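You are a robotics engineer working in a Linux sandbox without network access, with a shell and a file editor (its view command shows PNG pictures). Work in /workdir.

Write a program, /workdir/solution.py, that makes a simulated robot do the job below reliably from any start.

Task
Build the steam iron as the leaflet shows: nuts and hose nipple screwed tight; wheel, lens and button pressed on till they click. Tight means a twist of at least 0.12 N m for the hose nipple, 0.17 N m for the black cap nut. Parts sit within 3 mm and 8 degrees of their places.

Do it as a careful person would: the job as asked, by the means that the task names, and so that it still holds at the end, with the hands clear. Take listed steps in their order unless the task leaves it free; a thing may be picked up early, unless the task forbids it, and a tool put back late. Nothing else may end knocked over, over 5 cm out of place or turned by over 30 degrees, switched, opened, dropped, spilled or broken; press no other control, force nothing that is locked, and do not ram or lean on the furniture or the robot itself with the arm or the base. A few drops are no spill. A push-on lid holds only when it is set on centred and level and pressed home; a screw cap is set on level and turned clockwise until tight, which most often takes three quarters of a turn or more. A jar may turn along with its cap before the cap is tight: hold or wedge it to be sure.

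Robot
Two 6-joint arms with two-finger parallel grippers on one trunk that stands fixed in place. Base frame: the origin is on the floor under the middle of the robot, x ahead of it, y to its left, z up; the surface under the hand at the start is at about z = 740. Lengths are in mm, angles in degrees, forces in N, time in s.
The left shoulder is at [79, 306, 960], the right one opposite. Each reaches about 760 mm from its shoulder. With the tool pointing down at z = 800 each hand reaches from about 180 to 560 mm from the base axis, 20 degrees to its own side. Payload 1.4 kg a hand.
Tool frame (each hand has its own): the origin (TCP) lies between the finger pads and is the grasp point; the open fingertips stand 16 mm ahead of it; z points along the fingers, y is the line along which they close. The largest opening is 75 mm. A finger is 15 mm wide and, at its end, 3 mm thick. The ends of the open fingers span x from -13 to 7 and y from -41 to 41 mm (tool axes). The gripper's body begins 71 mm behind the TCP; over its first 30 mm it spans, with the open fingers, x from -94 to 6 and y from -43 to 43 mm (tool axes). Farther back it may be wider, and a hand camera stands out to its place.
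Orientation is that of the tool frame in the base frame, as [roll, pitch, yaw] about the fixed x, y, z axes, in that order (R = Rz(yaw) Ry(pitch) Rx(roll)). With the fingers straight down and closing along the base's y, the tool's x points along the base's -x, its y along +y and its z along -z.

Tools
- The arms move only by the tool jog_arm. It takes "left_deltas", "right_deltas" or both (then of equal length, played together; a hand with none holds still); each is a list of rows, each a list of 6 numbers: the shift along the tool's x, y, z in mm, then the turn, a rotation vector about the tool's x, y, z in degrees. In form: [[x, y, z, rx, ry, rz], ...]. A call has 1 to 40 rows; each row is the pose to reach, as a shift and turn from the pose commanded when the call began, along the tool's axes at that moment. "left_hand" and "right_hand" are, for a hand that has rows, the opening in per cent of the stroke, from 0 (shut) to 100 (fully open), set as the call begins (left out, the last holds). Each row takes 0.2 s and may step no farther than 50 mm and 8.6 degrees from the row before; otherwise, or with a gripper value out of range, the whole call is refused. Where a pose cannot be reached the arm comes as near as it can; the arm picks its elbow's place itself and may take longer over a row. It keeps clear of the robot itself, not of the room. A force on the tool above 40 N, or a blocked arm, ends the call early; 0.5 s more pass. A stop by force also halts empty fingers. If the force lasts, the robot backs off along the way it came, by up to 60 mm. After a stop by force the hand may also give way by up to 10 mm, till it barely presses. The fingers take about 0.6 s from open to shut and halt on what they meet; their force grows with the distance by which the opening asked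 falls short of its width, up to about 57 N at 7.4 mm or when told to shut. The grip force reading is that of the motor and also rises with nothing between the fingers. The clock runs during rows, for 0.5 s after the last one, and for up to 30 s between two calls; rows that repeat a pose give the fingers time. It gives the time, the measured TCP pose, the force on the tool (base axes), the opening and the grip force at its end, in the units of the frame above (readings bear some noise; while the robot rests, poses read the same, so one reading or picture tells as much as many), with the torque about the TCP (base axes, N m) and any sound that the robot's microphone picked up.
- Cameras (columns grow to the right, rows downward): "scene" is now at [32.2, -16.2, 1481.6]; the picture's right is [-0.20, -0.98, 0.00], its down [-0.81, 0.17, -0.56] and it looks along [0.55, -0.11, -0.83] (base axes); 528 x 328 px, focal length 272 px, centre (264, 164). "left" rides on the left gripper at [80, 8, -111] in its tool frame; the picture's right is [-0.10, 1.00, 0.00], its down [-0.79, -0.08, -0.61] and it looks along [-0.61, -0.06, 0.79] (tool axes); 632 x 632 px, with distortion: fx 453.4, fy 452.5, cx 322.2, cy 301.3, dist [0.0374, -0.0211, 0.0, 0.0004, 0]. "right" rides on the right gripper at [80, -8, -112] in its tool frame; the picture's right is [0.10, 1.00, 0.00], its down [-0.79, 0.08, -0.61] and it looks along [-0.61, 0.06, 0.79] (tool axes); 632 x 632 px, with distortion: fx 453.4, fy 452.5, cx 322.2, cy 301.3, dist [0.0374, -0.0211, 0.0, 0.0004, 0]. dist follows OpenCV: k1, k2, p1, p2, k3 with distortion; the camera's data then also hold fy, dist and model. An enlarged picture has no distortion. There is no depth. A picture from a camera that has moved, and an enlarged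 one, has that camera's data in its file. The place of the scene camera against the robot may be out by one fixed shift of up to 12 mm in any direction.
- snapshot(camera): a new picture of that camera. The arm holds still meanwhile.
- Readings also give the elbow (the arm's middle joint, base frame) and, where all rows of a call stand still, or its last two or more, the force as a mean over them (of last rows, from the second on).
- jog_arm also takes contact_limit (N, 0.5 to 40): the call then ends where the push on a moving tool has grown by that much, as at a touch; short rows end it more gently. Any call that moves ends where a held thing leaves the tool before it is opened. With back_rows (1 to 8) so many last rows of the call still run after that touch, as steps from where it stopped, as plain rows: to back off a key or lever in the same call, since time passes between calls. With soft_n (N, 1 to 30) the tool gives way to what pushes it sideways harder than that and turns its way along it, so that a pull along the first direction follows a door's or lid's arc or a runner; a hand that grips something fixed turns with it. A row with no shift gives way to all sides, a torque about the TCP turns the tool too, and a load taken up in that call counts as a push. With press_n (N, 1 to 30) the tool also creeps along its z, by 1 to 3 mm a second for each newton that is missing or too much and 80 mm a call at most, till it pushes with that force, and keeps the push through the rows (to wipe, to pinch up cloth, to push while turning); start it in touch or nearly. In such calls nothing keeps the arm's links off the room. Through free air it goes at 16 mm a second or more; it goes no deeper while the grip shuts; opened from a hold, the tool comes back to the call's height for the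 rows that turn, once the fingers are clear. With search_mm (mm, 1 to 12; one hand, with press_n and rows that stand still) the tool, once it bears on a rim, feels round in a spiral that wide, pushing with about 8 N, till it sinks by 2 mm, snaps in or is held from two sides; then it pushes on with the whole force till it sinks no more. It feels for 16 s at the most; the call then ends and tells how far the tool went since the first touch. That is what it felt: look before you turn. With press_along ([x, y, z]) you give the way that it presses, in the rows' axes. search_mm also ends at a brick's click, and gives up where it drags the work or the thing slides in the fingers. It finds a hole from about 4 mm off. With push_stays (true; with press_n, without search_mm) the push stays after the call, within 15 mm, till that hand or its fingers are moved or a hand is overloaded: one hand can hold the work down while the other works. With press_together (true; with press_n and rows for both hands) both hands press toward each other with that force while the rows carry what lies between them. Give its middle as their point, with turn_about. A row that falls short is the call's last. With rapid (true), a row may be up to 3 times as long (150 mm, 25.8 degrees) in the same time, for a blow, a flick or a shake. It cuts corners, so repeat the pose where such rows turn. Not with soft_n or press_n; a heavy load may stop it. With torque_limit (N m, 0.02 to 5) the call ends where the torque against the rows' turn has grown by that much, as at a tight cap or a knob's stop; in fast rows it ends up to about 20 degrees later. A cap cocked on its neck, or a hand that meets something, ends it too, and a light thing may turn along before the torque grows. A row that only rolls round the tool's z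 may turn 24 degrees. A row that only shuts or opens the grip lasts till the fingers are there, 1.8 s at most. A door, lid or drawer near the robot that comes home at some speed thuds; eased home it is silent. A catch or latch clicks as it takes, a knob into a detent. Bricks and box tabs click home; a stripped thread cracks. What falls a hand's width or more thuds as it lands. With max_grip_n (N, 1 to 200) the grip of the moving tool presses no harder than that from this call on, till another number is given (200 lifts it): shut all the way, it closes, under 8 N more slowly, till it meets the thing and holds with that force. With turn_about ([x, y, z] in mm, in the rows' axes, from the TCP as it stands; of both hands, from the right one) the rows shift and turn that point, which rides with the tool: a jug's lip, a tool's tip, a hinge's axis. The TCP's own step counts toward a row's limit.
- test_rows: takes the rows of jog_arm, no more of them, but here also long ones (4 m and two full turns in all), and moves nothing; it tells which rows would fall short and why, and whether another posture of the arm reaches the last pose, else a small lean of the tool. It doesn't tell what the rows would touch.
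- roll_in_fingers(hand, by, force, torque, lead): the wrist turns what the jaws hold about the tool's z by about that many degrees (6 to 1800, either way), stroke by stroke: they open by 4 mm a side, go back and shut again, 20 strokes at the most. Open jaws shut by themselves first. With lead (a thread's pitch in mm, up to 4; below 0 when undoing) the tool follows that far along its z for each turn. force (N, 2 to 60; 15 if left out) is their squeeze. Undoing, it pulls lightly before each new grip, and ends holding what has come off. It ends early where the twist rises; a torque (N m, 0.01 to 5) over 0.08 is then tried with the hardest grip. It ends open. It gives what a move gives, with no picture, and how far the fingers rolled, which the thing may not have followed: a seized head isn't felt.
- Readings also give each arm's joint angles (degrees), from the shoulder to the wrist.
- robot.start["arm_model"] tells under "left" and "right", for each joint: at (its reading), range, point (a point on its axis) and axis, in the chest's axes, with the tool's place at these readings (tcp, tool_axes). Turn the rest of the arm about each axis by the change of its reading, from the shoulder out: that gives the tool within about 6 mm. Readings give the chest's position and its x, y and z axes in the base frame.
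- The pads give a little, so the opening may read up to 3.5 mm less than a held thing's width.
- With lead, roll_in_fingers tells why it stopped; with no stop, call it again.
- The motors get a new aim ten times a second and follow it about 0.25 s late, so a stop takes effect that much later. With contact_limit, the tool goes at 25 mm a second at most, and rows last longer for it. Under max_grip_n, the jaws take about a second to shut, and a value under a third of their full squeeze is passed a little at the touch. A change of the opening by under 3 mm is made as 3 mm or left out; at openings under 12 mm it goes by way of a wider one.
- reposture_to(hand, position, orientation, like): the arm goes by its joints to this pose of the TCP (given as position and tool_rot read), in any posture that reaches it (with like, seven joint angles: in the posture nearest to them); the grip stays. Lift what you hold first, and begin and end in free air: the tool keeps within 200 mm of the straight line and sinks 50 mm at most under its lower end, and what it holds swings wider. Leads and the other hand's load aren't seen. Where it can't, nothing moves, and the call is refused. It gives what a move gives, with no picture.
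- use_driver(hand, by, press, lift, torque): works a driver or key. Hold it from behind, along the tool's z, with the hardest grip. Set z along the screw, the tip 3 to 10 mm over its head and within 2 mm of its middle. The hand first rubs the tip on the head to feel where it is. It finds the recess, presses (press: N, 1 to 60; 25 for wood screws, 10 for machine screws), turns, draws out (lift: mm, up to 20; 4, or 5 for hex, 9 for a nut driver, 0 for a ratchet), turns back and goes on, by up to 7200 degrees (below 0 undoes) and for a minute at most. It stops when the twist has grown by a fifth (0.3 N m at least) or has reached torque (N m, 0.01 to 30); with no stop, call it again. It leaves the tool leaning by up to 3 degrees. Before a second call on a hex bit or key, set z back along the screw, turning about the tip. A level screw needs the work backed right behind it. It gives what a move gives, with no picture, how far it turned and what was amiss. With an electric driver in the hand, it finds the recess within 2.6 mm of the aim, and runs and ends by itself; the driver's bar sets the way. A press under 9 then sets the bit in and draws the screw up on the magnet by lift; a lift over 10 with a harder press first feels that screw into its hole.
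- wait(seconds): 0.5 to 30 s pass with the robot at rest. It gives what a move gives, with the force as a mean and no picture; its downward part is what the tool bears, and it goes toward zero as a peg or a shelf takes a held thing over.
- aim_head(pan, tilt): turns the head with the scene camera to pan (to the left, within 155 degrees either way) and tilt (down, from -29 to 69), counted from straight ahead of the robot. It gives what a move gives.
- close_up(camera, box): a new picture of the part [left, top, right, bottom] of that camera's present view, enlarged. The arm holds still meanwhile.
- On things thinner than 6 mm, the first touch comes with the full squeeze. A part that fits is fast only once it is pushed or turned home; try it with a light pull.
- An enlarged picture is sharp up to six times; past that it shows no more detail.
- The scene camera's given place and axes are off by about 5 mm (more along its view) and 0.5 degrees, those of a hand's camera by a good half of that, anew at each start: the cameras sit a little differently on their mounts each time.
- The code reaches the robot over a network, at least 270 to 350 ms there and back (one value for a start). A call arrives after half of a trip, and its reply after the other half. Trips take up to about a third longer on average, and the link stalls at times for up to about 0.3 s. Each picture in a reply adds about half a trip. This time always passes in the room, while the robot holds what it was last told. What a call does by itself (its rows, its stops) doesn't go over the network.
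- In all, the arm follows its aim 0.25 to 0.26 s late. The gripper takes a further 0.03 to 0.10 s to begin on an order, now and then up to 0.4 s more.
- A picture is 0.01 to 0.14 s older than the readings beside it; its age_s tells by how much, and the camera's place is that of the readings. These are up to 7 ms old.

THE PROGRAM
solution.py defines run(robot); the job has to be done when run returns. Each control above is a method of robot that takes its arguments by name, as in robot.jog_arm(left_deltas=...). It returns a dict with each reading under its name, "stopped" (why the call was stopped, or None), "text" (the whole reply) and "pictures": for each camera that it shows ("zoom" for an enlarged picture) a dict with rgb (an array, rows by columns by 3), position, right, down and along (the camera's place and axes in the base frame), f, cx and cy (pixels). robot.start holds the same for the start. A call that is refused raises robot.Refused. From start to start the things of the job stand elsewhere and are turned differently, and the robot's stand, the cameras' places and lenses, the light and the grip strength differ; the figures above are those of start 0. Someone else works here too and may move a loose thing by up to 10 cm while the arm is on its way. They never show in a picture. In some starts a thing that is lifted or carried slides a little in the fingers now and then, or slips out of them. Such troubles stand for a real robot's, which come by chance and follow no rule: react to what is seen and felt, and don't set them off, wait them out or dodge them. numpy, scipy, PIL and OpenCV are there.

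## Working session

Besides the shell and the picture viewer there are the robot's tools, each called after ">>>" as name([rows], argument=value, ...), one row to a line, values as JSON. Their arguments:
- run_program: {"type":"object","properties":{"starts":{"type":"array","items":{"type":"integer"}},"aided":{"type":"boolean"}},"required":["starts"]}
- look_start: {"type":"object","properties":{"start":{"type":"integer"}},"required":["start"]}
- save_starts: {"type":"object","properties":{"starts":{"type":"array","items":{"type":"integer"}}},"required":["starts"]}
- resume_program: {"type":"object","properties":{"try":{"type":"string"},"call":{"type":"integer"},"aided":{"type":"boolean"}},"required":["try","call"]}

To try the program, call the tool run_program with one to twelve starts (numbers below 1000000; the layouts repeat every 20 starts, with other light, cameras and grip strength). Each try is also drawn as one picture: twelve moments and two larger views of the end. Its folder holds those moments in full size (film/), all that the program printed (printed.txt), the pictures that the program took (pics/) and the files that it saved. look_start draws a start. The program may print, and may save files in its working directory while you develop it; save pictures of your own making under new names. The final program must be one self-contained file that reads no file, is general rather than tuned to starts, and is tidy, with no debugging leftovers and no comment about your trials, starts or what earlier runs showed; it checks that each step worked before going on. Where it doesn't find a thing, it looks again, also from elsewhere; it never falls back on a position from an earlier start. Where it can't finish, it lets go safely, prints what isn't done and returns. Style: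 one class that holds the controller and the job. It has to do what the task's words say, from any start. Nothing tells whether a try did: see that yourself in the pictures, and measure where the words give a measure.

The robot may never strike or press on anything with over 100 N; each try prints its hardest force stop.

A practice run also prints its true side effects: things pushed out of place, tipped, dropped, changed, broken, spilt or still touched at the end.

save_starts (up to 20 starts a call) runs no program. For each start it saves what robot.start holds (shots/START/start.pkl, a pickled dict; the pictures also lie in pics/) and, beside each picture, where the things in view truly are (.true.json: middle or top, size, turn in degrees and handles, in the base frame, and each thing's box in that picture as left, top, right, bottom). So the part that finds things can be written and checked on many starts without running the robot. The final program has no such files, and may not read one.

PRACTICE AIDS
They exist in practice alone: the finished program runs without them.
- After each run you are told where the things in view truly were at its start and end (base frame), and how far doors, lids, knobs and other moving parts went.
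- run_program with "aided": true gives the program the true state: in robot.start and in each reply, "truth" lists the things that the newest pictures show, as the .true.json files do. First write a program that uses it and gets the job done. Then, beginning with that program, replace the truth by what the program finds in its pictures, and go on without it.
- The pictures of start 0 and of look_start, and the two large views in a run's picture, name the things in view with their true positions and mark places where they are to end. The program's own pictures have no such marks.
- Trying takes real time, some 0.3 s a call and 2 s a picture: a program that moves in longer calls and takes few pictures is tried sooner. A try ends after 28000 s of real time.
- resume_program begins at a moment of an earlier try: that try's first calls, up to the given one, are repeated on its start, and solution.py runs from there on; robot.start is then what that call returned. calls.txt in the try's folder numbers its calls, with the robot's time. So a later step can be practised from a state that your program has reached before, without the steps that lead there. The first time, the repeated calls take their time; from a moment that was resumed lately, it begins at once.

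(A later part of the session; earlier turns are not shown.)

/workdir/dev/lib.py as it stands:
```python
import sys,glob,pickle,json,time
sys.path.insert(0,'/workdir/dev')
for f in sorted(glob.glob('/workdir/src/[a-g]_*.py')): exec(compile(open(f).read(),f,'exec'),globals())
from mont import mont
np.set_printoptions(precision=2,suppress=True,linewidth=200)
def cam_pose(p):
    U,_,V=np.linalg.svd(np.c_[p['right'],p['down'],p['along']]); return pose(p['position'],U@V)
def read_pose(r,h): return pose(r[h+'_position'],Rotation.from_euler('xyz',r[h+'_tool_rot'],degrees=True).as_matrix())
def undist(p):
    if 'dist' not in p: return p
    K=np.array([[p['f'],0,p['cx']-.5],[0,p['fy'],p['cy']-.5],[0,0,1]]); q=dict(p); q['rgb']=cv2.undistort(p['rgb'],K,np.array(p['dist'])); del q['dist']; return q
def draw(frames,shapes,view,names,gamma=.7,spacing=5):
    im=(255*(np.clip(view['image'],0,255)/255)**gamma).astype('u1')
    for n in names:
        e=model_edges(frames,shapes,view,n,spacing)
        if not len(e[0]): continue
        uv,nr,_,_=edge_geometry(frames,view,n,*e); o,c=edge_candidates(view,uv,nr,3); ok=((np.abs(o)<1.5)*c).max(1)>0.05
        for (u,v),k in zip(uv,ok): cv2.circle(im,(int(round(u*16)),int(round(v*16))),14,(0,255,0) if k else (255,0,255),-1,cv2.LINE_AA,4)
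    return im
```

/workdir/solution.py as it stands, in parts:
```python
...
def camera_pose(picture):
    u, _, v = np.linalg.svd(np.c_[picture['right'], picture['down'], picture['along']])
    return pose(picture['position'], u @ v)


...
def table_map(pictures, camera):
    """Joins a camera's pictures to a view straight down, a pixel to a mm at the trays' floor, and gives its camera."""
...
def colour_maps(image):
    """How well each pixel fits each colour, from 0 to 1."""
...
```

```bash
cd /workdir && cat src/z_dev.py | head -200; cat /tmp/ed.py; ls dev
```

```text
# ---- development only
import pickle, time, traceback
np.set_printoptions(precision=2, suppress=True, linewidth=220)


_make_view, _fit = make_view, fit
LAST = {}


def make_view(picture, frame):
    return dict(_make_view(picture, frame), source={k: v for k, v in picture.items() if k != 'rgb'})


def fit(frames, shapes, sights, free, searches=()):
    LAST.update(frames=frames, sights=sights, free=free, searches=searches, time=time.time())
    return _fit(frames, shapes, sights, free, searches)


class Dev(IronBuilder):
    pictures = 0
    count = 0
    calls = 0

    def __init__(self, robot):
        self.file = open('log.txt', 'w')
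        super().__init__(robot)

    def log(self, *words):
        def show(w):
            if isinstance(w, np.ndarray) and w.shape == (6,):
                return str(np.r_[w[:3], np.degrees(w[3:])])
            return '%.2f' % w if isinstance(w, float) else str(w)
        print('%6.1f c%d' % (self.reading['clock'], self.calls), *map(show, words), file=self.file, flush=True)
        if words[0] in ('check', 'stroke') or words[:2] == ('hover', 'cover'):
            self.truth()

    known = None

    def truth(self):
        things = self.known['things'] if isinstance(self.known, dict) else self.known or []
        for sole in [t for t in things if t['name'] == 'soleplate']:
            back = inverse(level(sole['centre'], np.radians(sole['yaw'])))
            words = ['%s %s z%s t%s y%s' % (t['name'].split()[-1], apply(back, t['centre'])[:2].round(1), [z - 740 for z in t['foot_top_z']], t.get('tilt'), t['yaw'])
                     for t in things if t is not sole and (np.abs(apply(back, t['centre'])[:2]) < (110, 55)).all()]
            self.log('   truth', sole['centre'], sole['yaw'], ' | '.join(words))

    def call(self, tool, **arguments):
        reply = super().call(tool, **arguments)
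        self.calls += 1
        if reply.get('truth'):
            self.known = reply['truth']
        for picture in reply.get('pictures', {}).values():
            picture['index'] = self.pictures
            self.pictures += 1
        if 'left_position' in reply:
            text = [l for l in reply['text'].split('\n') if not l.startswith(('stops so far', 'left_', 'right_', 'clock', 'chest', 'head pan', 'left joints allow', 'right joints allow'))]
            if text and TALK:
                self.log('   text', tool, ' | '.join(text)[:400])
        return reply

    def drive(self, hand, goals, *a, **k):
        reply = super().drive(hand, goals, *a, **k)
        self.log('   drive', hand, len(goals), 'left deg', np.degrees(goals[-1] - self.angles[hand]).round(2).tolist(),
                 'mm', gap(self.read(hand), forward(hand, goals[-1]))[:3], 'F', list(map(float, self.reading[hand + '_ft_force'])), 'w', self.width(hand), 'q', np.degrees(self.angles[hand]).round().astype(int).tolist())
        return reply

    def note(self, hand, frames, shapes, sights, support, shares):
        self.count += 1
        views = list({id(v): v for v, _ in sights}.values())
        tiles, ids, spent = [], [id(v) for v in views], time.time() - LAST['time']
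        pickle.dump(dict(frames=LAST['frames'], free=LAST['free'], hand=hand, width=self.width(hand), names=list(self.shapes), fitted=frames,
                         views=[(v['source'], v['frame']) for v in views], sights=[(ids.index(id(v)), n) for v, n in sights],
                         searches=[(ids.index(id(v)), n) for v, n in LAST['searches'] if id(v) in ids]), open('look%03d.pkl' % self.count, 'wb'))
        for view in views:
            im = np.ascontiguousarray((255 * (view['image'].clip(0, 255) / 255) ** 0.7).astype('u1'))
            for v, name in sights:
                if v is view:
                    edges = model_edges(frames, shapes, view, name)
                    if len(edges[0]):
                        uv, normal, _, _ = edge_geometry(frames, view, name, *edges)
                        o, c = edge_candidates(view, uv, normal, 3)
                        for (u, w), ok in zip(uv, ((np.abs(o) < 1.5) * c).max(1) > 0.05):
                            cv2.circle(im, (int(u * 16), int(w * 16)), 13, (0, 255, 0) if ok else (255, 0, 255), -1, cv2.LINE_AA, 4)
            tiles.append(np.pad(im, ((0, 632 - im.shape[0]), (0, 0), (0, 0))) if im.shape[0] < 632 else im[:632])
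        if tiles:
            cv2.imwrite('look%03d.jpg' % self.count, np.hstack(tiles)[..., ::-1], [1, 85])
        self.log('  look %d' % self.count, '%.1fs' % spent, np.array(shares), hand, 'hand moved', gap(self.frames[hand][1], frames[hand][1]),
                 ' '.join('%s%d:%.2f/%d' % (n[:4], [id(x) for x in views].index(id(v)), s, c) for (v, n), (s, c) in zip(sights, support) if c > 8))
        for name in self.carried(hand):
            self.log('     load moved', gap(frames[hand][1] @ self.frames[name][1], world_pose(frames, name)))

    kept = 0

    def keep(self, hand, name, views, guesses, prior):
        self.kept += 1
        pickle.dump(dict(frames=self.frames, names=list(self.shapes), hand=hand, name=name, guesses=guesses, prior=prior, known=self.known,
                         views=[(v['source'], v['frame']) for v in views]), open('exam%02d.pkl' % self.kept, 'wb'))

    def truth_of(self, name):
        things = self.known['things'] if isinstance(self.known, dict) else self.known or []
        key = {'plate': 'pressure plate', 'handle': 'cork handle', 'fuse': 'fuse', 'cover': 'cover', 'nut': 'nut'}.get(kind_of(name), kind_of(name))
        self.log('   truly', [(t['centre'], t.get('tilt'), t['yaw'], t['foot_top_z']) for t in things if key in t['name']])

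    def drop_test(self):
        rng = np.random.default_rng(int(abs(self.robot.start['left_position'][0]) * 10))
        self.prepare()
        self.survey()
        self.shift_iron()
        for kind in [DROPS[k] for k in rng.permutation(len(DROPS))][:NDROP]:
            try:
                name = [n for n in self.loose() if kind_of(n) == kind][0]
                taking = self.takings(name)
                costs = {hand: taking[hand] + 2 * rng.random(taking[hand].shape) for hand in SIDE}
                cost, hand, hold, spin = min((c.min(), hand, *np.unravel_index(c.argmin(), c.shape)) for hand, c in costs.items())
                self.log('DROP TEST', name, cost, hand, hold)
                if cost > 12:
                    continue
                self.take(hand, name, hold, spin)
                goal = self.tool(hand)
                goal = pose(np.r_[(self.where(IRON)[:2, 3] - self.where(name)[:2, 3]) * rng.uniform(0, 0.9), rng.uniform(60, 170)]) @ goal
                goal = self.aloft(hand, nudged(goal, np.r_[0, 0, 0, np.radians(rng.normal(0, 7 if kind in LONG else 14, 3))]), 0)
                self.travel(hand, goal)
                self.jog(hand, [self.command[hand]] * 2, 75)
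                self.trouble_at = self.tool(hand)[:3, 3]
                self.friction[hand], self.friction_doubt[hand] = self.unladen.pop(hand)
                self.forget(name)
                others = [n for n in self.loose() if kind_of(n) == kind]
                self.survey()
                self.truth_of(name)
                self.begin()
                for n in [n for n in self.loose() if kind_of(n) == kind and n not in self.disturbed]:
                    self.frames[n] = ('elsewhere', self.frames[n][1])
                    self.frames['elsewhere'] = (None, np.eye(4))
                self.log('RECOVERED', self.part_for(KINDS.index(kind)))
                self.truth_of(name)
            except (RuntimeError, self.robot.Refused) as trouble:
                self.log('SETBACK', trouble)
                self.free_hands()
                self.put_aside()
            for n in self.shapes:
                if self.frames[n][0] == 'elsewhere':
                    self.frames[n] = (None, self.frames[n][1])
            self.survey() if name not in self.shapes else 0
        for hand in SIDE:
            self.park(hand)

    def choose_station(self):
        t = time.time()
        T = super().choose_station()
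        now = self.where(IRON)
        self.log('station', now[:2, 3], np.degrees(yaw_of(now)), '->', T[:2, 3], np.degrees(yaw_of(T)), 'edge', self.edge[0, 3], time.time() - t)
        return T

    def fetch(self, name):
        if FLAT and self.done == 14 and int(self.robot.start['left_position'][0]) % 2 == 0 and not getattr(self, 'flat', 0):
            self.flat = 1
            self.log('FLAT TEST')
            self.relay(name)
        return super().fetch(name)

    def prepare(self):
        if not self.robot.start['clock']:
            return super().prepare()
        import base64, zlib
        state = min((pickle.loads(zlib.decompress(base64.b64decode(x))) for x in STATES),
                    key=lambda state: np.abs(np.array(state['key']) - [self.reading[h + '_position'] for h in SIDE]).max())
        self.__dict__.update(state)
        self.shapes = {name: SHAPES[kind_of(name)] for name in state['names']}
        self.fixtures = [((ROBOT, TRAY, LEAFLET, RIB)[k], T) for k, T in state['fix']]
        self.known = None
        self.log('resumed', np.array(state['key']) - [self.reading[h + '_position'] for h in SIDE])

    def begin(self):
        index = self.done
        if getattr(self, 'saved', None) != self.calls:
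            self.saved = self.calls
            state = {k: v for k, v in self.__dict__.items() if k not in ('robot', 'file', 'shapes', 'fixtures', 'views', 'reading', 'known')}
            state['names'] = list(self.shapes)
            state['fix'] = [([ROBOT, TRAY, LEAFLET, RIB].index(s) if 0 else [id(x) for x in (ROBOT, TRAY, LEAFLET, RIB)].index(id(s)), T) for s, T in self.fixtures]
            state['views'] = {c: {k: v[k] for k in ('f', 'centre', 'frame', 'size')} for c, v in self.views.items()}
            state['key'] = [list(self.reading[h + '_position']) for h in SIDE]
            pickle.dump(state, open('state_%02d_c%d.pkl' % (index, self.calls), 'wb'))
            if index >= STOP_AT:
                raise KeyError('stop')


TALK, STOP_AT, FLAT, DROPS, NDROP = True, 99, False, (), 4


def run(robot):
    job = Dev(robot)
    try:
        job.drop_test() if DROPS else job.build()
    except Exception as trouble:
        job.log(traceback.format_exc())
        print('FAILED at step', job.done, repr(trouble)[:150])
import re
def sub(path, old, new, count=1):
    s=open(path).read()
    assert s.count(old)>=1, (path, old[:60])
    assert count!=1 or s.count(old)==1, ('many', old[:60])
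    open(path,'w').write(s.replace(old,new))
def between(path, start, end, new):
    s=open(path).read(); i=s.index(start); j=s.index(end,i) if end else len(s)
    open(path,'w').write(s[:i]+new+s[j:])
H='/workdir/src/h_robot.py'; G='/workdir/src/g_plan.py'; Z='/workdir/src/z_dev.py'; F='/workdir/src/f_survey.py'; V='/workdir/src/c_vision.py'; A='/workdir/src/a_geom.py'
D.pkl
D2.pkl
cal_elem.py
cal_finger.py
cal_parts.py
cal_sole.py
calib.py
common.py
dims.py
exam.py
exam2.py
exam3.py
finger.py
kin.py
lib.py
m.sh
maps.pkl
mk_maps.py
mock.py
mont.py
offline.py
play.py
play2.py
play3.py
play4.py
rect.py
replay.py
sag.py
show.py
state.py
stats.py
t_survey.py
```

```bash
cd /workdir && cat dev/t_survey.py dev/mk_maps.py dev/offline.py dev/common.py | head -120; ls runs/021_start118 | head -30; ls runs/021_start118/pics | head -30; sed -n 1,35p runs/021_start118/log.txt | cut -c1-260
```

```text
import sys; sys.path.insert(0,'/workdir/dev')
import time; t0=time.time()
from lib import *
print('import',time.time()-t0)
M=pickle.load(open('maps.pkl','rb')); ims=[]
CNT=dict(spacer=2,post=2,nut=2,washer=2)
for s,(m,C) in M.items():
    t0=time.time(); v=make_view(m,'cam'); col=colour_maps(v['image']); im=m['rgb'].copy()
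    bench=max(blobs(col['ground']>.5,9,1e5),key=len); mask=np.zeros(im.shape[:2],'u1'); cv2.fillConvexPoly(mask,cv2.convexHull(bench),1)
    trays=find_trays(col,C[:3,3]); E=near_edge(bench)
    lf=[b for b in blobs((np.maximum(col['white'],col['steel'])>.5)&(mask>0),15,8000) if b[:,1].min()<100]
    L=near_edge(max(lf,key=len)); cv2.fillPoly(mask,[max(lf,key=len)],0)
    print(s,'edge',E[:2,3],np.degrees(yaw_of(E)).round(1),'leaf',L[:2,3],np.degrees(yaw_of(L)).round(1),[(T[:2,3].round(),np.degrees(yaw_of(T)).round()) for T in trays])
    for T,sh in [(T,TRAY) for T in trays]+[(L,LEAFLET)]:
        for u in project(v,C,apply(T,sh['skin']))[0]: cv2.circle(im,tuple(u.round().astype(int)),1,(255,255,0),-1)
    out=''
    for k in SWATCHES:
        res=[]
        for sc,T in likely_poses(v,C,col,k,740 if k=='soleplate' else 752 if k=='washer' else 744,mask>0,CNT.get(k,1)+2):
            big=k in LONG
            fr,su,_=fit({'cam':(None,C),'b':(None,T)},{'b':SHAPES[k]},[(v,'b')],{'b':[4,4,.01,1e-4,1e-4,.05 if big else 1e-4]},[(v,['b'],8,np.radians([-3,0,3]) if big else (0,))],blur=1.5)
            res.append((sc*su[0][0],sc,su[0][0],fr['b'][1]))
        res.sort(key=lambda r:-r[0]); out+=' %s:'%k[:4]+','.join('%.2f*%.2f'%r[1:3] for r in res[:CNT.get(k,1)+1])
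        for r in res[:CNT.get(k,1)]:
            cover_up(mask,v,C,r[3],SHAPES[k])
            for u in project(v,C,apply(r[3],SHAPES[k]['skin']))[0]: im[int(u[1]+.5),int(u[0]+.5)]=(255,0,255)
    print('   ',out,round(time.time()-t0,1)); ims.append(im)
mont([ims[7][:600,700:]],1,'/tmp/a.png',1.0)
from lib import *
M={}
for f in sorted(glob.glob('/workdir/runs/007_start*/data.pkl')):
    s=int(f.split('start')[1].split('/')[0]); pics,log=pickle.load(open(f,'rb'))
    m,C=table_map([p for k,p in pics.items() if k!='full']); m['rgb']=m['rgb'].round().astype('u1'); M[s]=(m,C)
pickle.dump(M,open('maps.pkl','wb'))
# offline planner check on the saved survey maps
import sys,pickle,glob,time; sys.path.insert(0,'/workdir')
import os; os.chdir('/tmp')
import solution as S, numpy as np
class R: pass
def job(s,pics):
    r=R(); r.start=pickle.load(open(f'/workdir/shots/{s}/start.pkl','rb')); j=S.IronBuilder(r)
    j.log=lambda *a:None
    j.head_map=lambda:S.table_map(pics,S.camera_pose(pics[0]))
    return j
if __name__=='__main__':
  for f in sorted(glob.glob('/workdir/runs/007_start*/data.pkl')):
    s=int(f.split('start')[1].split('/')[0]); pics,_=pickle.load(open(f,'rb'))
    if len(sys.argv)>1 and str(s) not in sys.argv[1:]: continue
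    j=job(s,[p for k,p in pics.items() if k!='full'])
    t=time.time(); j.survey(); t1=time.time(); T=j.choose_station(); n=j.where('soleplate')
    print(s,len(j.shapes),'edge',j.edge[0,3].round(),n[:2,3].round(),np.degrees(S.yaw_of(n)).round(),'->',T[:2,3].round(),np.degrees(S.yaw_of(T)).round(),'t %.1f %.1f'%(t1-t,time.time()-t1))
    j.frames['soleplate']=(None,T); out=[]
    for i,st in enumerate(S.STEPS):
        j.done=i; name=j.part_for(i); c,h,hold,sp=j.choose_way(name); G=S.holds(st[0])[0][hold]
        word='%s:%.1f%s%d'%(st[0][:4],c,h[0].upper(),round(np.degrees(np.arcsin(G[2,0]))))
        if c>9:
            t=time.time(); tk=j.takings(name); d=j.choose_stop(name,{h:tk[h].min(1) for h in S.SIDE})
            word+='[stop %.1f %s %s %.0fs]'%(d[0],d[1:3],d[3][:2,3].round() if len(d)>1 else '',time.time()-t)
        out.append(word); j.forget(name); j.add(name,'soleplate',S.pose(st[1]),S.spread(1,1,1,1,1,1))
    print('   ',' '.join(out),flush=True)
import pickle, time
class X:
    def __init__(s,robot): s.r=robot; s.cmd={}; s.pics={}; s.last=robot.start
    def rep(s,h,T):
        try: s.last=s.r.reposture_to(hand=h,position=[float(v) for v in T[:3,3]],orientation=euler(T)); s.cmd[h]=T; return True
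        except s.r.Refused as e: print('refused',h,T[:3,3],e); return False
    def jog(s,h,T,n=None,hold=0,**k):
        q0,q1=ik(h,s.cmd[h]),ik(h,T)
        if q1 is None: print('no ik'); return False
        if n is None: n=int(max(np.abs(np.degrees(q1-q0)).sum()/8,np.linalg.norm(T[:3,3]-s.cmd[h][:3,3])/35))+1
        s.last=s.r.jog_arm(**{h+'_deltas':[row(s.cmd[h],fk(h,q0+(q1-q0)*min(1,(i+1)/n))) for i in range(n+hold)]},**k); s.cmd[h]=T
        if s.last['stopped']: print('STOP',s.last['stopped'])
        return True
    def grip(s,h,w): s.last=s.r.jog_arm(**{h+'_deltas':[[0]*6]*4,h+'_hand':w/.75})
    def keep(s,name,r,cam,src):
        p=dict(r['pictures'][cam]); p['cam']=src; p['read']={k:v for k,v in s.last.items() if k not in('pictures','text','truth','arm_model')}; p['truth']=r.get('truth'); s.pics[name]=p; return p
    def snap(s,name,cam): return s.keep(name,s.r.snapshot(camera=cam),cam,cam)
    def box(s,name,cam,u,v,k):
        W,H=(528,328) if cam=='scene' else (632,632); w,h=W/k/2,H/k/2
        u=np.clip(u,w,W-w); v=np.clip(v,h,H-h)
        return s.keep(name,s.r.close_up(camera=cam,box=[float(u-w),float(v-h),float(u+w),float(v+h)]),'zoom',cam)
    def zoom(s,name,cam,P,k):
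        p0=s.r.start['pictures'][cam]; C=pose(np.c_[p0['right'],p0['down'],p0['along']],p0['position'])
        if cam!='scene': C=read(s.last,cam)@inv(read(s.r.start,cam))@C
        d=(inv(C)@np.r_[P,1])[:3]
        return s.box(name,cam,p0['cx']+p0['f']*d[0]/d[2],p0['cy']+p0['f']*d[1]/d[2],k)
    def save(s): pickle.dump(s.pics,open('data.pkl','wb'))
def azim(h,P): return np.degrees(np.arctan2(P[1]-300*SIDE[h],P[0]-60))
calls.txt
film
film.png
log.txt
look001.jpg
look001.pkl
look002.jpg
look002.pkl
look003.jpg
look003.pkl
look004.jpg
look004.pkl
look005.jpg
look005.pkl
look006.jpg
look006.pkl
look007.jpg
look007.pkl
look008.jpg
look008.pkl
look009.jpg
look009.pkl
look010.jpg
look010.pkl
look011.jpg
look011.pkl
look012.jpg
look012.pkl
look013.jpg
look013.pkl
000_left.json
000_left.png
000_right.json
000_right.png
000_scene.json
000_scene.png
010_scene.json
010_scene.png
011_zoom.json
011_zoom.png
012_zoom.json
012_zoom.png
013_zoom.json
013_zoom.png
014_zoom.json
014_zoom.png
015_zoom.json
015_zoom.png
016_zoom.json
016_zoom.png
017_zoom.json
017_zoom.png
018_zoom.json
018_zoom.png
021_right.json
021_right.png
023_right.json
023_right.png
036_scene.json
036_scene.png
   1.2 c1    drive left 1 left deg [0.0, 0.0, 0.02, 0.0, 0.0, 0.0] mm [-0.1 -0.  -0.1] F [-1.1, 0.0, -1.7] w 75.00 q [-25, 4, 95, 80, 1, -24]
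   3.6 c3    drive right 1 left deg [0.0, 0.0, 0.0, 0.0, 0.0, 0.0] mm [ 0.   -0.01 -0.07] F [-2.1, -1.5, -1.3] w 75.00 q [46, 21, 85, 75, 0, 45]
   8.8 c5    drive left 16 left deg [0.04, -0.33, 0.94, 0.09, 0.81, -0.07] mm [ 2.1 -5.9 -1.7] F [-0.3, -5.3, 0.5] w 75.00 q [76, 16, 93, 71, -1, 6]
  13.9 c6    drive right 20 left deg [0.49, 0.25, -0.5, 0.68, -0.24, 0.3] mm [4.4 2.  1.1] F [2.7, -6.1, 1.3] w 75.00 q [-76, 15, 94, 70, 0, -6]
  15.3 c16 survey iron [(0.39, [508.0, -254.0], -93), (0.14, [506.0, -302.0], 86), (0.17, [508.0, -266.0], 86), (0.17, [509.0, -271.0], -94)]
  15.3 c16 survey cover [(0.06, [411.0, 457.0]), (0.04, [384.0, 429.0]), (0.02, [434.0, 433.0])]
  15.3 c16 survey plate [(0.75, [404.0, 478.0]), (0.63, [404.0, 478.0]), (0.12, [432.0, 455.0])]
  15.3 c16 survey handle [(0.72, [386.0, -213.0]), (0.59, [387.0, -195.0]), (0.26, [382.0, -269.0])]
  15.3 c16 survey element [(0.65, [494.0, 478.0])]
  15.3 c16 survey thermostat [(0.59, [656.0, 371.0]), (0.23, [656.0, 371.0]), (0.18, [656.0, 371.0])]
  15.3 c16 survey wheel [(0.82, [359.0, 354.0])]
  15.3 c16 survey post [(0.83, [308.0, -201.0]), (0.77, [312.0, -143.0]), (0.13, [282.0, 353.0]), (0.03, [861.0, -207.0])]
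  15.3 c16 survey nut [(0.75, [284.0, 441.0]), (0.7, [291.0, 368.0])]
  15.3 c16 survey nipple [(0.56, [374.0, -321.0]), (0.13, [337.0, 408.0]), (0.12, [380.0, -327.0])]
  15.3 c16 survey spacer [(0.82, [334.0, 518.0]), (0.82, [280.0, 514.0])]
  15.3 c16 survey lens [(0.73, [343.0, 416.0])]
  15.3 c16 survey button [(0.78, [338.0, 470.0]), (0.06, [330.0, 457.0])]
  15.3 c16 survey fuse [(0.69, [426.0, 365.0])]
  15.3 c16 survey washer [(0.8, [291.0, -265.0]), (0.78, [289.0, -316.0]), (0.26, [282.0, 518.0]), (0.06, [377.0, 77.0])]
  15.3 c16 station cost 200.57 39.67
  15.3 c16 station [ 508.14 -253.68] -93.02 -> [325.44  -0.1 ] -165.05 edge 210.53 53.34
  15.3 c16 shift 8.53 right 55 75
  37.0 c17    drive right 21 left deg [0.03, 0.12, 0.27, -0.19, 0.42, -0.25] mm [ 0.87 -2.87 -2.  ] F [-5.8, -2.0, -1.0] w 17.00 q [12, 43, 48, 76, 0, 0]
  37.0 c18   look 1 1.6s [0.47] right hand moved [ -3.22 -13.69 -12.     1.86   2.88  -1.11] sole0:0.47/298
  37.0 c18   look 2 1.4s [0.47] right hand moved [ -3.94 -13.81 -12.03   2.71   2.11  -1.38] sole0:0.47/315
  40.4 c19    drive right 6 left deg [-0.13, -0.58, 0.61, -0.24, -0.14, -0.1] mm [-0.94 -2.26  1.53] F [13.5, 3.0, 2.6] w 17.00 q [14, 41, 60, 64, 3, 1]
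  40.4 c20   look 3 0.5s [0.45] right hand moved [ 0.52  1.46 -0.02  0.18  0.   -0.33] sole0:0.45/351
  40.4 c20   look 4 0.8s [0.45] right hand moved [ 0.77  0.08  0.14  0.2   0.11 -0.4 ] sole0:0.45/353
  43.1 c21    drive right 4 left deg [-0.12, -0.34, -0.01, 0.3, 0.01, -0.09] mm [-1.26 -0.15  2.48] F [11.5, 4.1, 1.6] w 17.00 q [14, 41, 64, 60, 3, 1]
  45.9 c22    drive right 9 left deg [-0.03, 0.44, 0.26, 0.01, 0.01, -0.09] mm [-2.66  0.32 -4.28] F [-0.6, 0.7, 3.2] w 17.00 q [14, 43, 75, 45, 3, 1]
  47.9 c23    drive right 5 left deg [0.0, 0.37, -0.28, 0.45, 0.0, -0.28] mm [-0.24 -1.22 -1.34] F [-5.4, -1.3, 1.5] w 17.00 q [14, 44, 76, 45, 3, 1]
  49.8 c24    drive right 5 left deg [0.0, 0.1, 0.08, 0.07, 0.0, 0.08] mm [-0.57 -0.24 -1.07] F [-2.6, -1.4, 1.9] w 17.00 q [14, 44, 75, 45, 3, 0]
  51.0 c25 SETBACK 0 the soleplate was missed
  52.2 c26    drive right 1 left deg [0.0, 0.07, 0.0, 0.0, 0.0, 0.0] mm [ 0.36 -0.27 -0.65] F [2.5, 0.6, -0.1] w 0.00 q [14, 44, 75, 45, 3, 0]
  59.2 c28    drive right 24 left deg [-0.01, 0.29, -0.05, -0.43, 0.18, 0.28] mm [ 1.03 -2.38 -1.49] F [3.7, -6.1, 0.8] w 8.00 q [-74, 12, 95, 70, 2, -6]
```

```bash
cd /workdir && cat > dev/maps2.py <<'P'
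# the first head map of a run, from its pics folder
import sys,glob,json,os,pickle; sys.path.insert(0,'/workdir')
import numpy as np, cv2
from PIL import Image
def load(f):
    d=json.load(open(f)); d=d.get('camera',d); p=dict(d); p['rgb']=np.array(Image.open(f[:-5]+'.png').convert('RGB')); return p
def first_map(run, nth=0):
    fs=sorted(glob.glob(run+'/pics/*.json'),key=lambda f:int(os.path.basename(f).split('_')[0]))
    fs=[f for f in fs if not f.endswith('true.json') and not os.path.basename(f).startswith('000')]
    ks=[i for i,f in enumerate(fs) if f.endswith('scene.json')]
    i=ks[nth]; out=[]
    for f in fs[i+1:]:
        if not f.endswith('zoom.json'): break
        out.append(load(f))
    return load(fs[i]),out
if __name__=='__main__':
    print(json.load(open(sys.argv[1]+'/pics/011_zoom.json')))
P
python3 dev/maps2.py runs/021_start118; for d in runs/*; do [ -f $d/log.txt ] && grep -m1 "survey iron" $d/log.txt | sed "s|^|$d |" | cut -c1-200; done | grep -v "^$" | tail -60
```

```text
{'position': [31.2, -0.1, 1478.8], 'right': [-0.0017, -1.0, 0.0], 'down': [-0.8478, 0.0014, -0.5303], 'along': [0.5303, -0.0009, -0.8478], 'f': 822.6, 'cx': 794.0, 'cy': 239.6, 'age_s': 0.021}
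runs/015_start1   14.9 c20 survey iron 0.76
runs/015_start10   13.4 c20 survey iron 0.81
runs/015_start14   15.0 c20 survey iron 0.78
runs/015_start15   15.2 c16 survey iron 0.81
runs/015_start17   14.6 c20 survey iron 0.80
runs/015_start4   14.9 c20 survey iron 0.80
runs/015_start8   15.9 c16 survey iron 0.81
runs/015_start9   15.4 c16 survey iron 0.81
runs/016_start0   13.5 c23 survey iron [(0.75, [512.0, -137.0], -157), (0.27, [611.0, -476.0], -87), (0.19, [474.0, -150.0], 19), (0.3, [513.0, -137.0], 23)]
runs/016_start12   15.9 c16 survey iron [(0.79, [425.0, 26.0], -111), (0.31, [517.0, -279.0], -95), (0.22, [406.0, -23.0], 71), (0.29, [424.0, 26.0], 69)]
runs/016_start13   13.9 c16 survey iron [(0.78, [494.0, 38.0], 5), (0.32, [541.0, 42.0], -175), (0.27, [605.0, -276.0], -86), (0.19, [481.0, 27.0], -162)]
runs/016_start16   13.9 c16 survey iron [(0.78, [546.0, 21.0], -90), (0.28, [610.0, -244.0], -87), (0.24, [546.0, -39.0], 90), (0.31, [546.0, 21.0], 89)]
runs/016_start18   14.7 c20 survey iron [(0.77, [466.0, 91.0], -48), (0.17, [457.0, 99.0], 154), (0.31, [534.0, -258.0], -94), (0.18, [505.0, 47.0], 132)]
runs/016_start19   14.7 c16 survey iron [(0.8, [377.0, 63.0], -63), (0.33, [539.0, -274.0], -92), (0.31, [377.0, 62.0], 117), (0.21, [397.0, 21.0], 115)]
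runs/016_start2   15.2 c20 survey iron [(0.78, [469.0, 139.0], -44), (0.35, [571.0, -170.0], -92), (0.16, [459.0, 146.0], 160), (0.17, [511.0, 98.0], 135)]
runs/016_start24   15.1 c16 survey iron [(0.8, [472.0, 91.0], -32), (0.31, [499.0, -235.0], 82), (0.28, [472.0, 91.0], 148), (0.2, [554.0, 43.0], 151)]
runs/016_start3   14.3 c16 survey iron [(0.77, [432.0, 46.0], -137), (0.42, [506.0, -253.0], -82), (0.2, [400.0, 19.0], 38), (0.3, [432.0, 46.0], 43)]
runs/016_start30   15.5 c16 survey iron [(0.81, [403.0, 95.0], -161), (0.35, [581.0, -167.0], -90), (0.19, [342.0, 74.0], 17), (0.14, [582.0, -223.0], 90)]
runs/016_start5   15.2 c23 survey iron [(0.77, [412.0, -11.0], 66), (0.4, [496.0, -370.0], -88), (0.27, [413.0, -12.0], -94), (0.2, [432.0, 36.0], -110)]
runs/016_start7   13.7 c16 survey iron [(0.78, [527.0, 73.0], -97), (0.28, [600.0, -233.0], -92), (0.23, [528.0, 71.0], 104), (0.21, [519.0, 25.0], 80)]
runs/017_start11   13.7 c16 survey iron [(0.8, [482.0, 18.0], 154), (0.18, [439.0, 40.0], -26), (0.15, [500.0, 3.0], -56), (0.5, [482.0, 19.0], 154)]
runs/017_start13   13.9 c16 survey iron [(0.79, [494.0, 38.0], 5), (0.32, [541.0, 42.0], -175), (0.27, [605.0, -276.0], -87), (0.19, [478.0, 27.0], -162)]
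runs/017_start14   15.1 c20 survey iron [(0.8, [434.0, -34.0], -15), (0.38, [506.0, -289.0], -90), (0.23, [471.0, -42.0], 170), (0.18, [417.0, -43.0], 179)]
runs/017_start15   15.2 c16 survey iron [(0.81, [361.0, -35.0], -65), (0.38, [484.0, -326.0], -87), (0.17, [352.0, -24.0], 140), (0.19, [388.0, -94.0], 115)]
runs/017_start17   14.7 c20 survey iron [(0.79, [445.0, 33.0], -70), (0.4, [520.0, -280.0], -87), (0.31, [446.0, 33.0], 109), (0.2, [461.0, -13.0], 109)]
runs/017_start19   14.7 c16 survey iron [(0.8, [377.0, 63.0], -63), (0.33, [539.0, -274.0], -92), (0.32, [377.0, 62.0], 117), (0.21, [397.0, 21.0], 115)]
runs/017_start3   14.3 c16 survey iron [(0.77, [432.0, 46.0], -137), (0.42, [506.0, -253.0], -82), (0.2, [400.0, 19.0], 38), (0.3, [432.0, 46.0], 43)]
runs/017_start5   15.1 c23 survey iron [(0.77, [413.0, -11.0], 66), (0.39, [496.0, -371.0], -88), (0.27, [413.0, -12.0], -94), (0.2, [432.0, 37.0], -110)]
runs/017_start6   13.8 c14 survey iron [(0.77, [584.0, -109.0], -138), (0.18, [548.0, -138.0], 37), (0.29, [584.0, -109.0], 42), (0.17, [531.0, -108.0], -49)]
runs/017_start7   13.7 c16 survey iron [(0.78, [527.0, 73.0], -97), (0.28, [600.0, -233.0], -92), (0.23, [529.0, 71.0], 105), (0.21, [520.0, 25.0], 82)]
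runs/017_start8   15.9 c16 survey iron [(0.8, [479.0, 7.0], 17), (0.37, [512.0, -342.0], -90), (0.22, [549.0, 28.0], -164), (0.18, [471.0, -3.0], -150)]
runs/017_start9   15.4 c16 survey iron [(0.81, [370.0, 68.0], -142), (0.42, [471.0, -281.0], -90), (0.19, [321.0, 30.0], 37), (0.28, [371.0, 68.0], 38)]
runs/018_start15   10.3 c12 survey iron [(0.82, [361.0, -35.0], -65), (0.39, [484.0, -326.0], -87), (0.16, [352.0, -24.0], 139), (0.21, [382.0, -82.0], 115)]
runs/018_start2   10.6 c16 survey iron [(0.77, [469.0, 138.0], -44), (0.32, [572.0, -175.0], -93), (0.3, [469.0, 138.0], 136), (0.17, [509.0, 99.0], 135)]
runs/019_start11    8.9 c12 survey iron [(0.81, [482.0, 19.0], 154), (0.19, [436.0, 40.0], -24), (0.15, [500.0, 3.0], -56), (0.5, [482.0, 19.0], 154)]
runs/019_start17    9.9 c16 survey iron [(0.8, [445.0, 33.0], -70), (0.4, [520.0, -280.0], -87), (0.32, [446.0, 33.0], 109), (0.21, [461.0, -13.0], 109)]
runs/019_start3    9.6 c12 survey iron [(0.77, [432.0, 46.0], -137), (0.41, [506.0, -253.0], -82), (0.2, [400.0, 19.0], 38), (0.29, [432.0, 46.0], 43)]
runs/019_start8   11.1 c12 survey iron [(0.8, [479.0, 7.0], 17), (0.36, [512.0, -342.0], -90), (0.19, [545.0, 26.0], -172), (0.18, [479.0, 0.0], -154)]
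runs/020_start11    8.9 c12 survey iron [(0.8, [482.0, 18.0], 154), (0.2, [441.0, 38.0], -25), (0.15, [500.0, 3.0], -55), (0.5, [482.0, 18.0], 154)]
runs/020_start17    9.8 c16 survey iron [(0.8, [445.0, 33.0], -70), (0.4, [520.0, -280.0], -87), (0.31, [446.0, 33.0], 109), (0.21, [461.0, -12.0], 109)]
runs/020_start3    9.6 c12 survey iron [(0.77, [432.0, 46.0], -137), (0.41, [506.0, -253.0], -82), (0.2, [400.0, 19.0], 38), (0.28, [432.0, 46.0], 43)]
runs/020_start8   11.1 c12 survey iron [(0.8, [479.0, 7.0], 17), (0.36, [512.0, -342.0], -90), (0.23, [546.0, 27.0], -165), (0.31, [479.0, 7.0], -162)]
runs/021_start100   13.3 c16 survey iron [(0.77, [522.0, -145.0], -157), (0.32, [522.0, -145.0], 23), (0.2, [484.0, -158.0], 19), (0.23, [623.0, -487.0], -89)]
runs/021_start101   15.1 c16 survey iron [(0.79, [354.0, -10.0], -11), (0.39, [455.0, -278.0], -84), (0.21, [393.0, -17.0], 169), (0.2, [354.0, -10.0], 146)]
runs/021_start102   15.0 c16 survey iron [(0.78, [471.0, 109.0], -43), (0.34, [584.0, -206.0], -91), (0.29, [471.0, 109.0], 136), (0.17, [518.0, 64.0], 137)]
runs/021_start104   14.7 c20 survey iron [(0.79, [471.0, 99.0], -32), (0.17, [502.0, 80.0], 151), (0.28, [471.0, 99.0], 148), (0.32, [498.0, -228.0], 82)]
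runs/021_start106   13.2 c16 survey iron [(0.77, [561.0, -120.0], -139), (0.18, [518.0, -159.0], 41), (0.23, [676.0, -458.0], -94), (0.3, [561.0, -120.0], 40)]
runs/021_start109   14.9 c16 survey iron [(0.78, [364.0, 87.0], -142), (0.39, [469.0, -261.0], -90), (0.18, [293.0, 27.0], 41), (0.12, [374.0, 100.0], 65)]
runs/021_start110   14.7 c20 survey iron [(0.82, [427.0, 89.0], -162), (0.33, [608.0, -177.0], -91), (0.2, [375.0, 73.0], 17), (0.2, [388.0, 77.0], -159)]
runs/021_start112   14.3 c16 survey iron [(0.78, [451.0, 18.0], -111), (0.29, [544.0, -291.0], -95), (0.2, [452.0, 19.0], 89), (0.22, [433.0, -30.0], 70)]
runs/021_start114   15.0 c20 survey iron [(0.82, [453.0, -17.0], -14), (0.41, [530.0, -273.0], -90), (0.24, [489.0, -23.0], 170), (0.17, [442.0, -16.0], -170)]
runs/021_start115   14.5 c16 survey iron [(0.79, [353.0, -25.0], -65), (0.38, [477.0, -314.0], -87), (0.28, [354.0, -25.0], 115), (0.2, [377.0, -75.0], 115)]
runs/021_start116   15.2 c23 survey iron [(0.79, [545.0, 28.0], -90), (0.26, [544.0, 27.0], 99), (0.22, [545.0, -36.0], 90), (0.5, [545.0, 27.0], -90)]
runs/021_start118   15.3 c16 survey iron [(0.39, [508.0, -254.0], -93), (0.14, [506.0, -302.0], 86), (0.17, [508.0, -266.0], 86), (0.17, [509.0, -271.0], -94)]
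```

```bash
cd /workdir && cat > /tmp/t1.py <<'P'
import sys; sys.path.insert(0,'/workdir'); sys.path.insert(0,'/workdir/dev')
from maps2 import *
import solution as S
sc,pics=first_map('/workdir/runs/021_start118')
view,cam=S.table_map(pics,S.camera_pose(sc))
col=S.colour_maps(view['image'])
im=view['image'].clip(0,255).astype('u1')
out=np.vstack([im,np.dstack([col['steel'],col['ground'],col['white']]).__mul__(255).astype('u1')])
cv2.imwrite('/tmp/a.png',cv2.resize(out,None,fx=.8,fy=.8)[...,::-1])
P
python3 /tmp/t1.py
```

```text
(no output)
```

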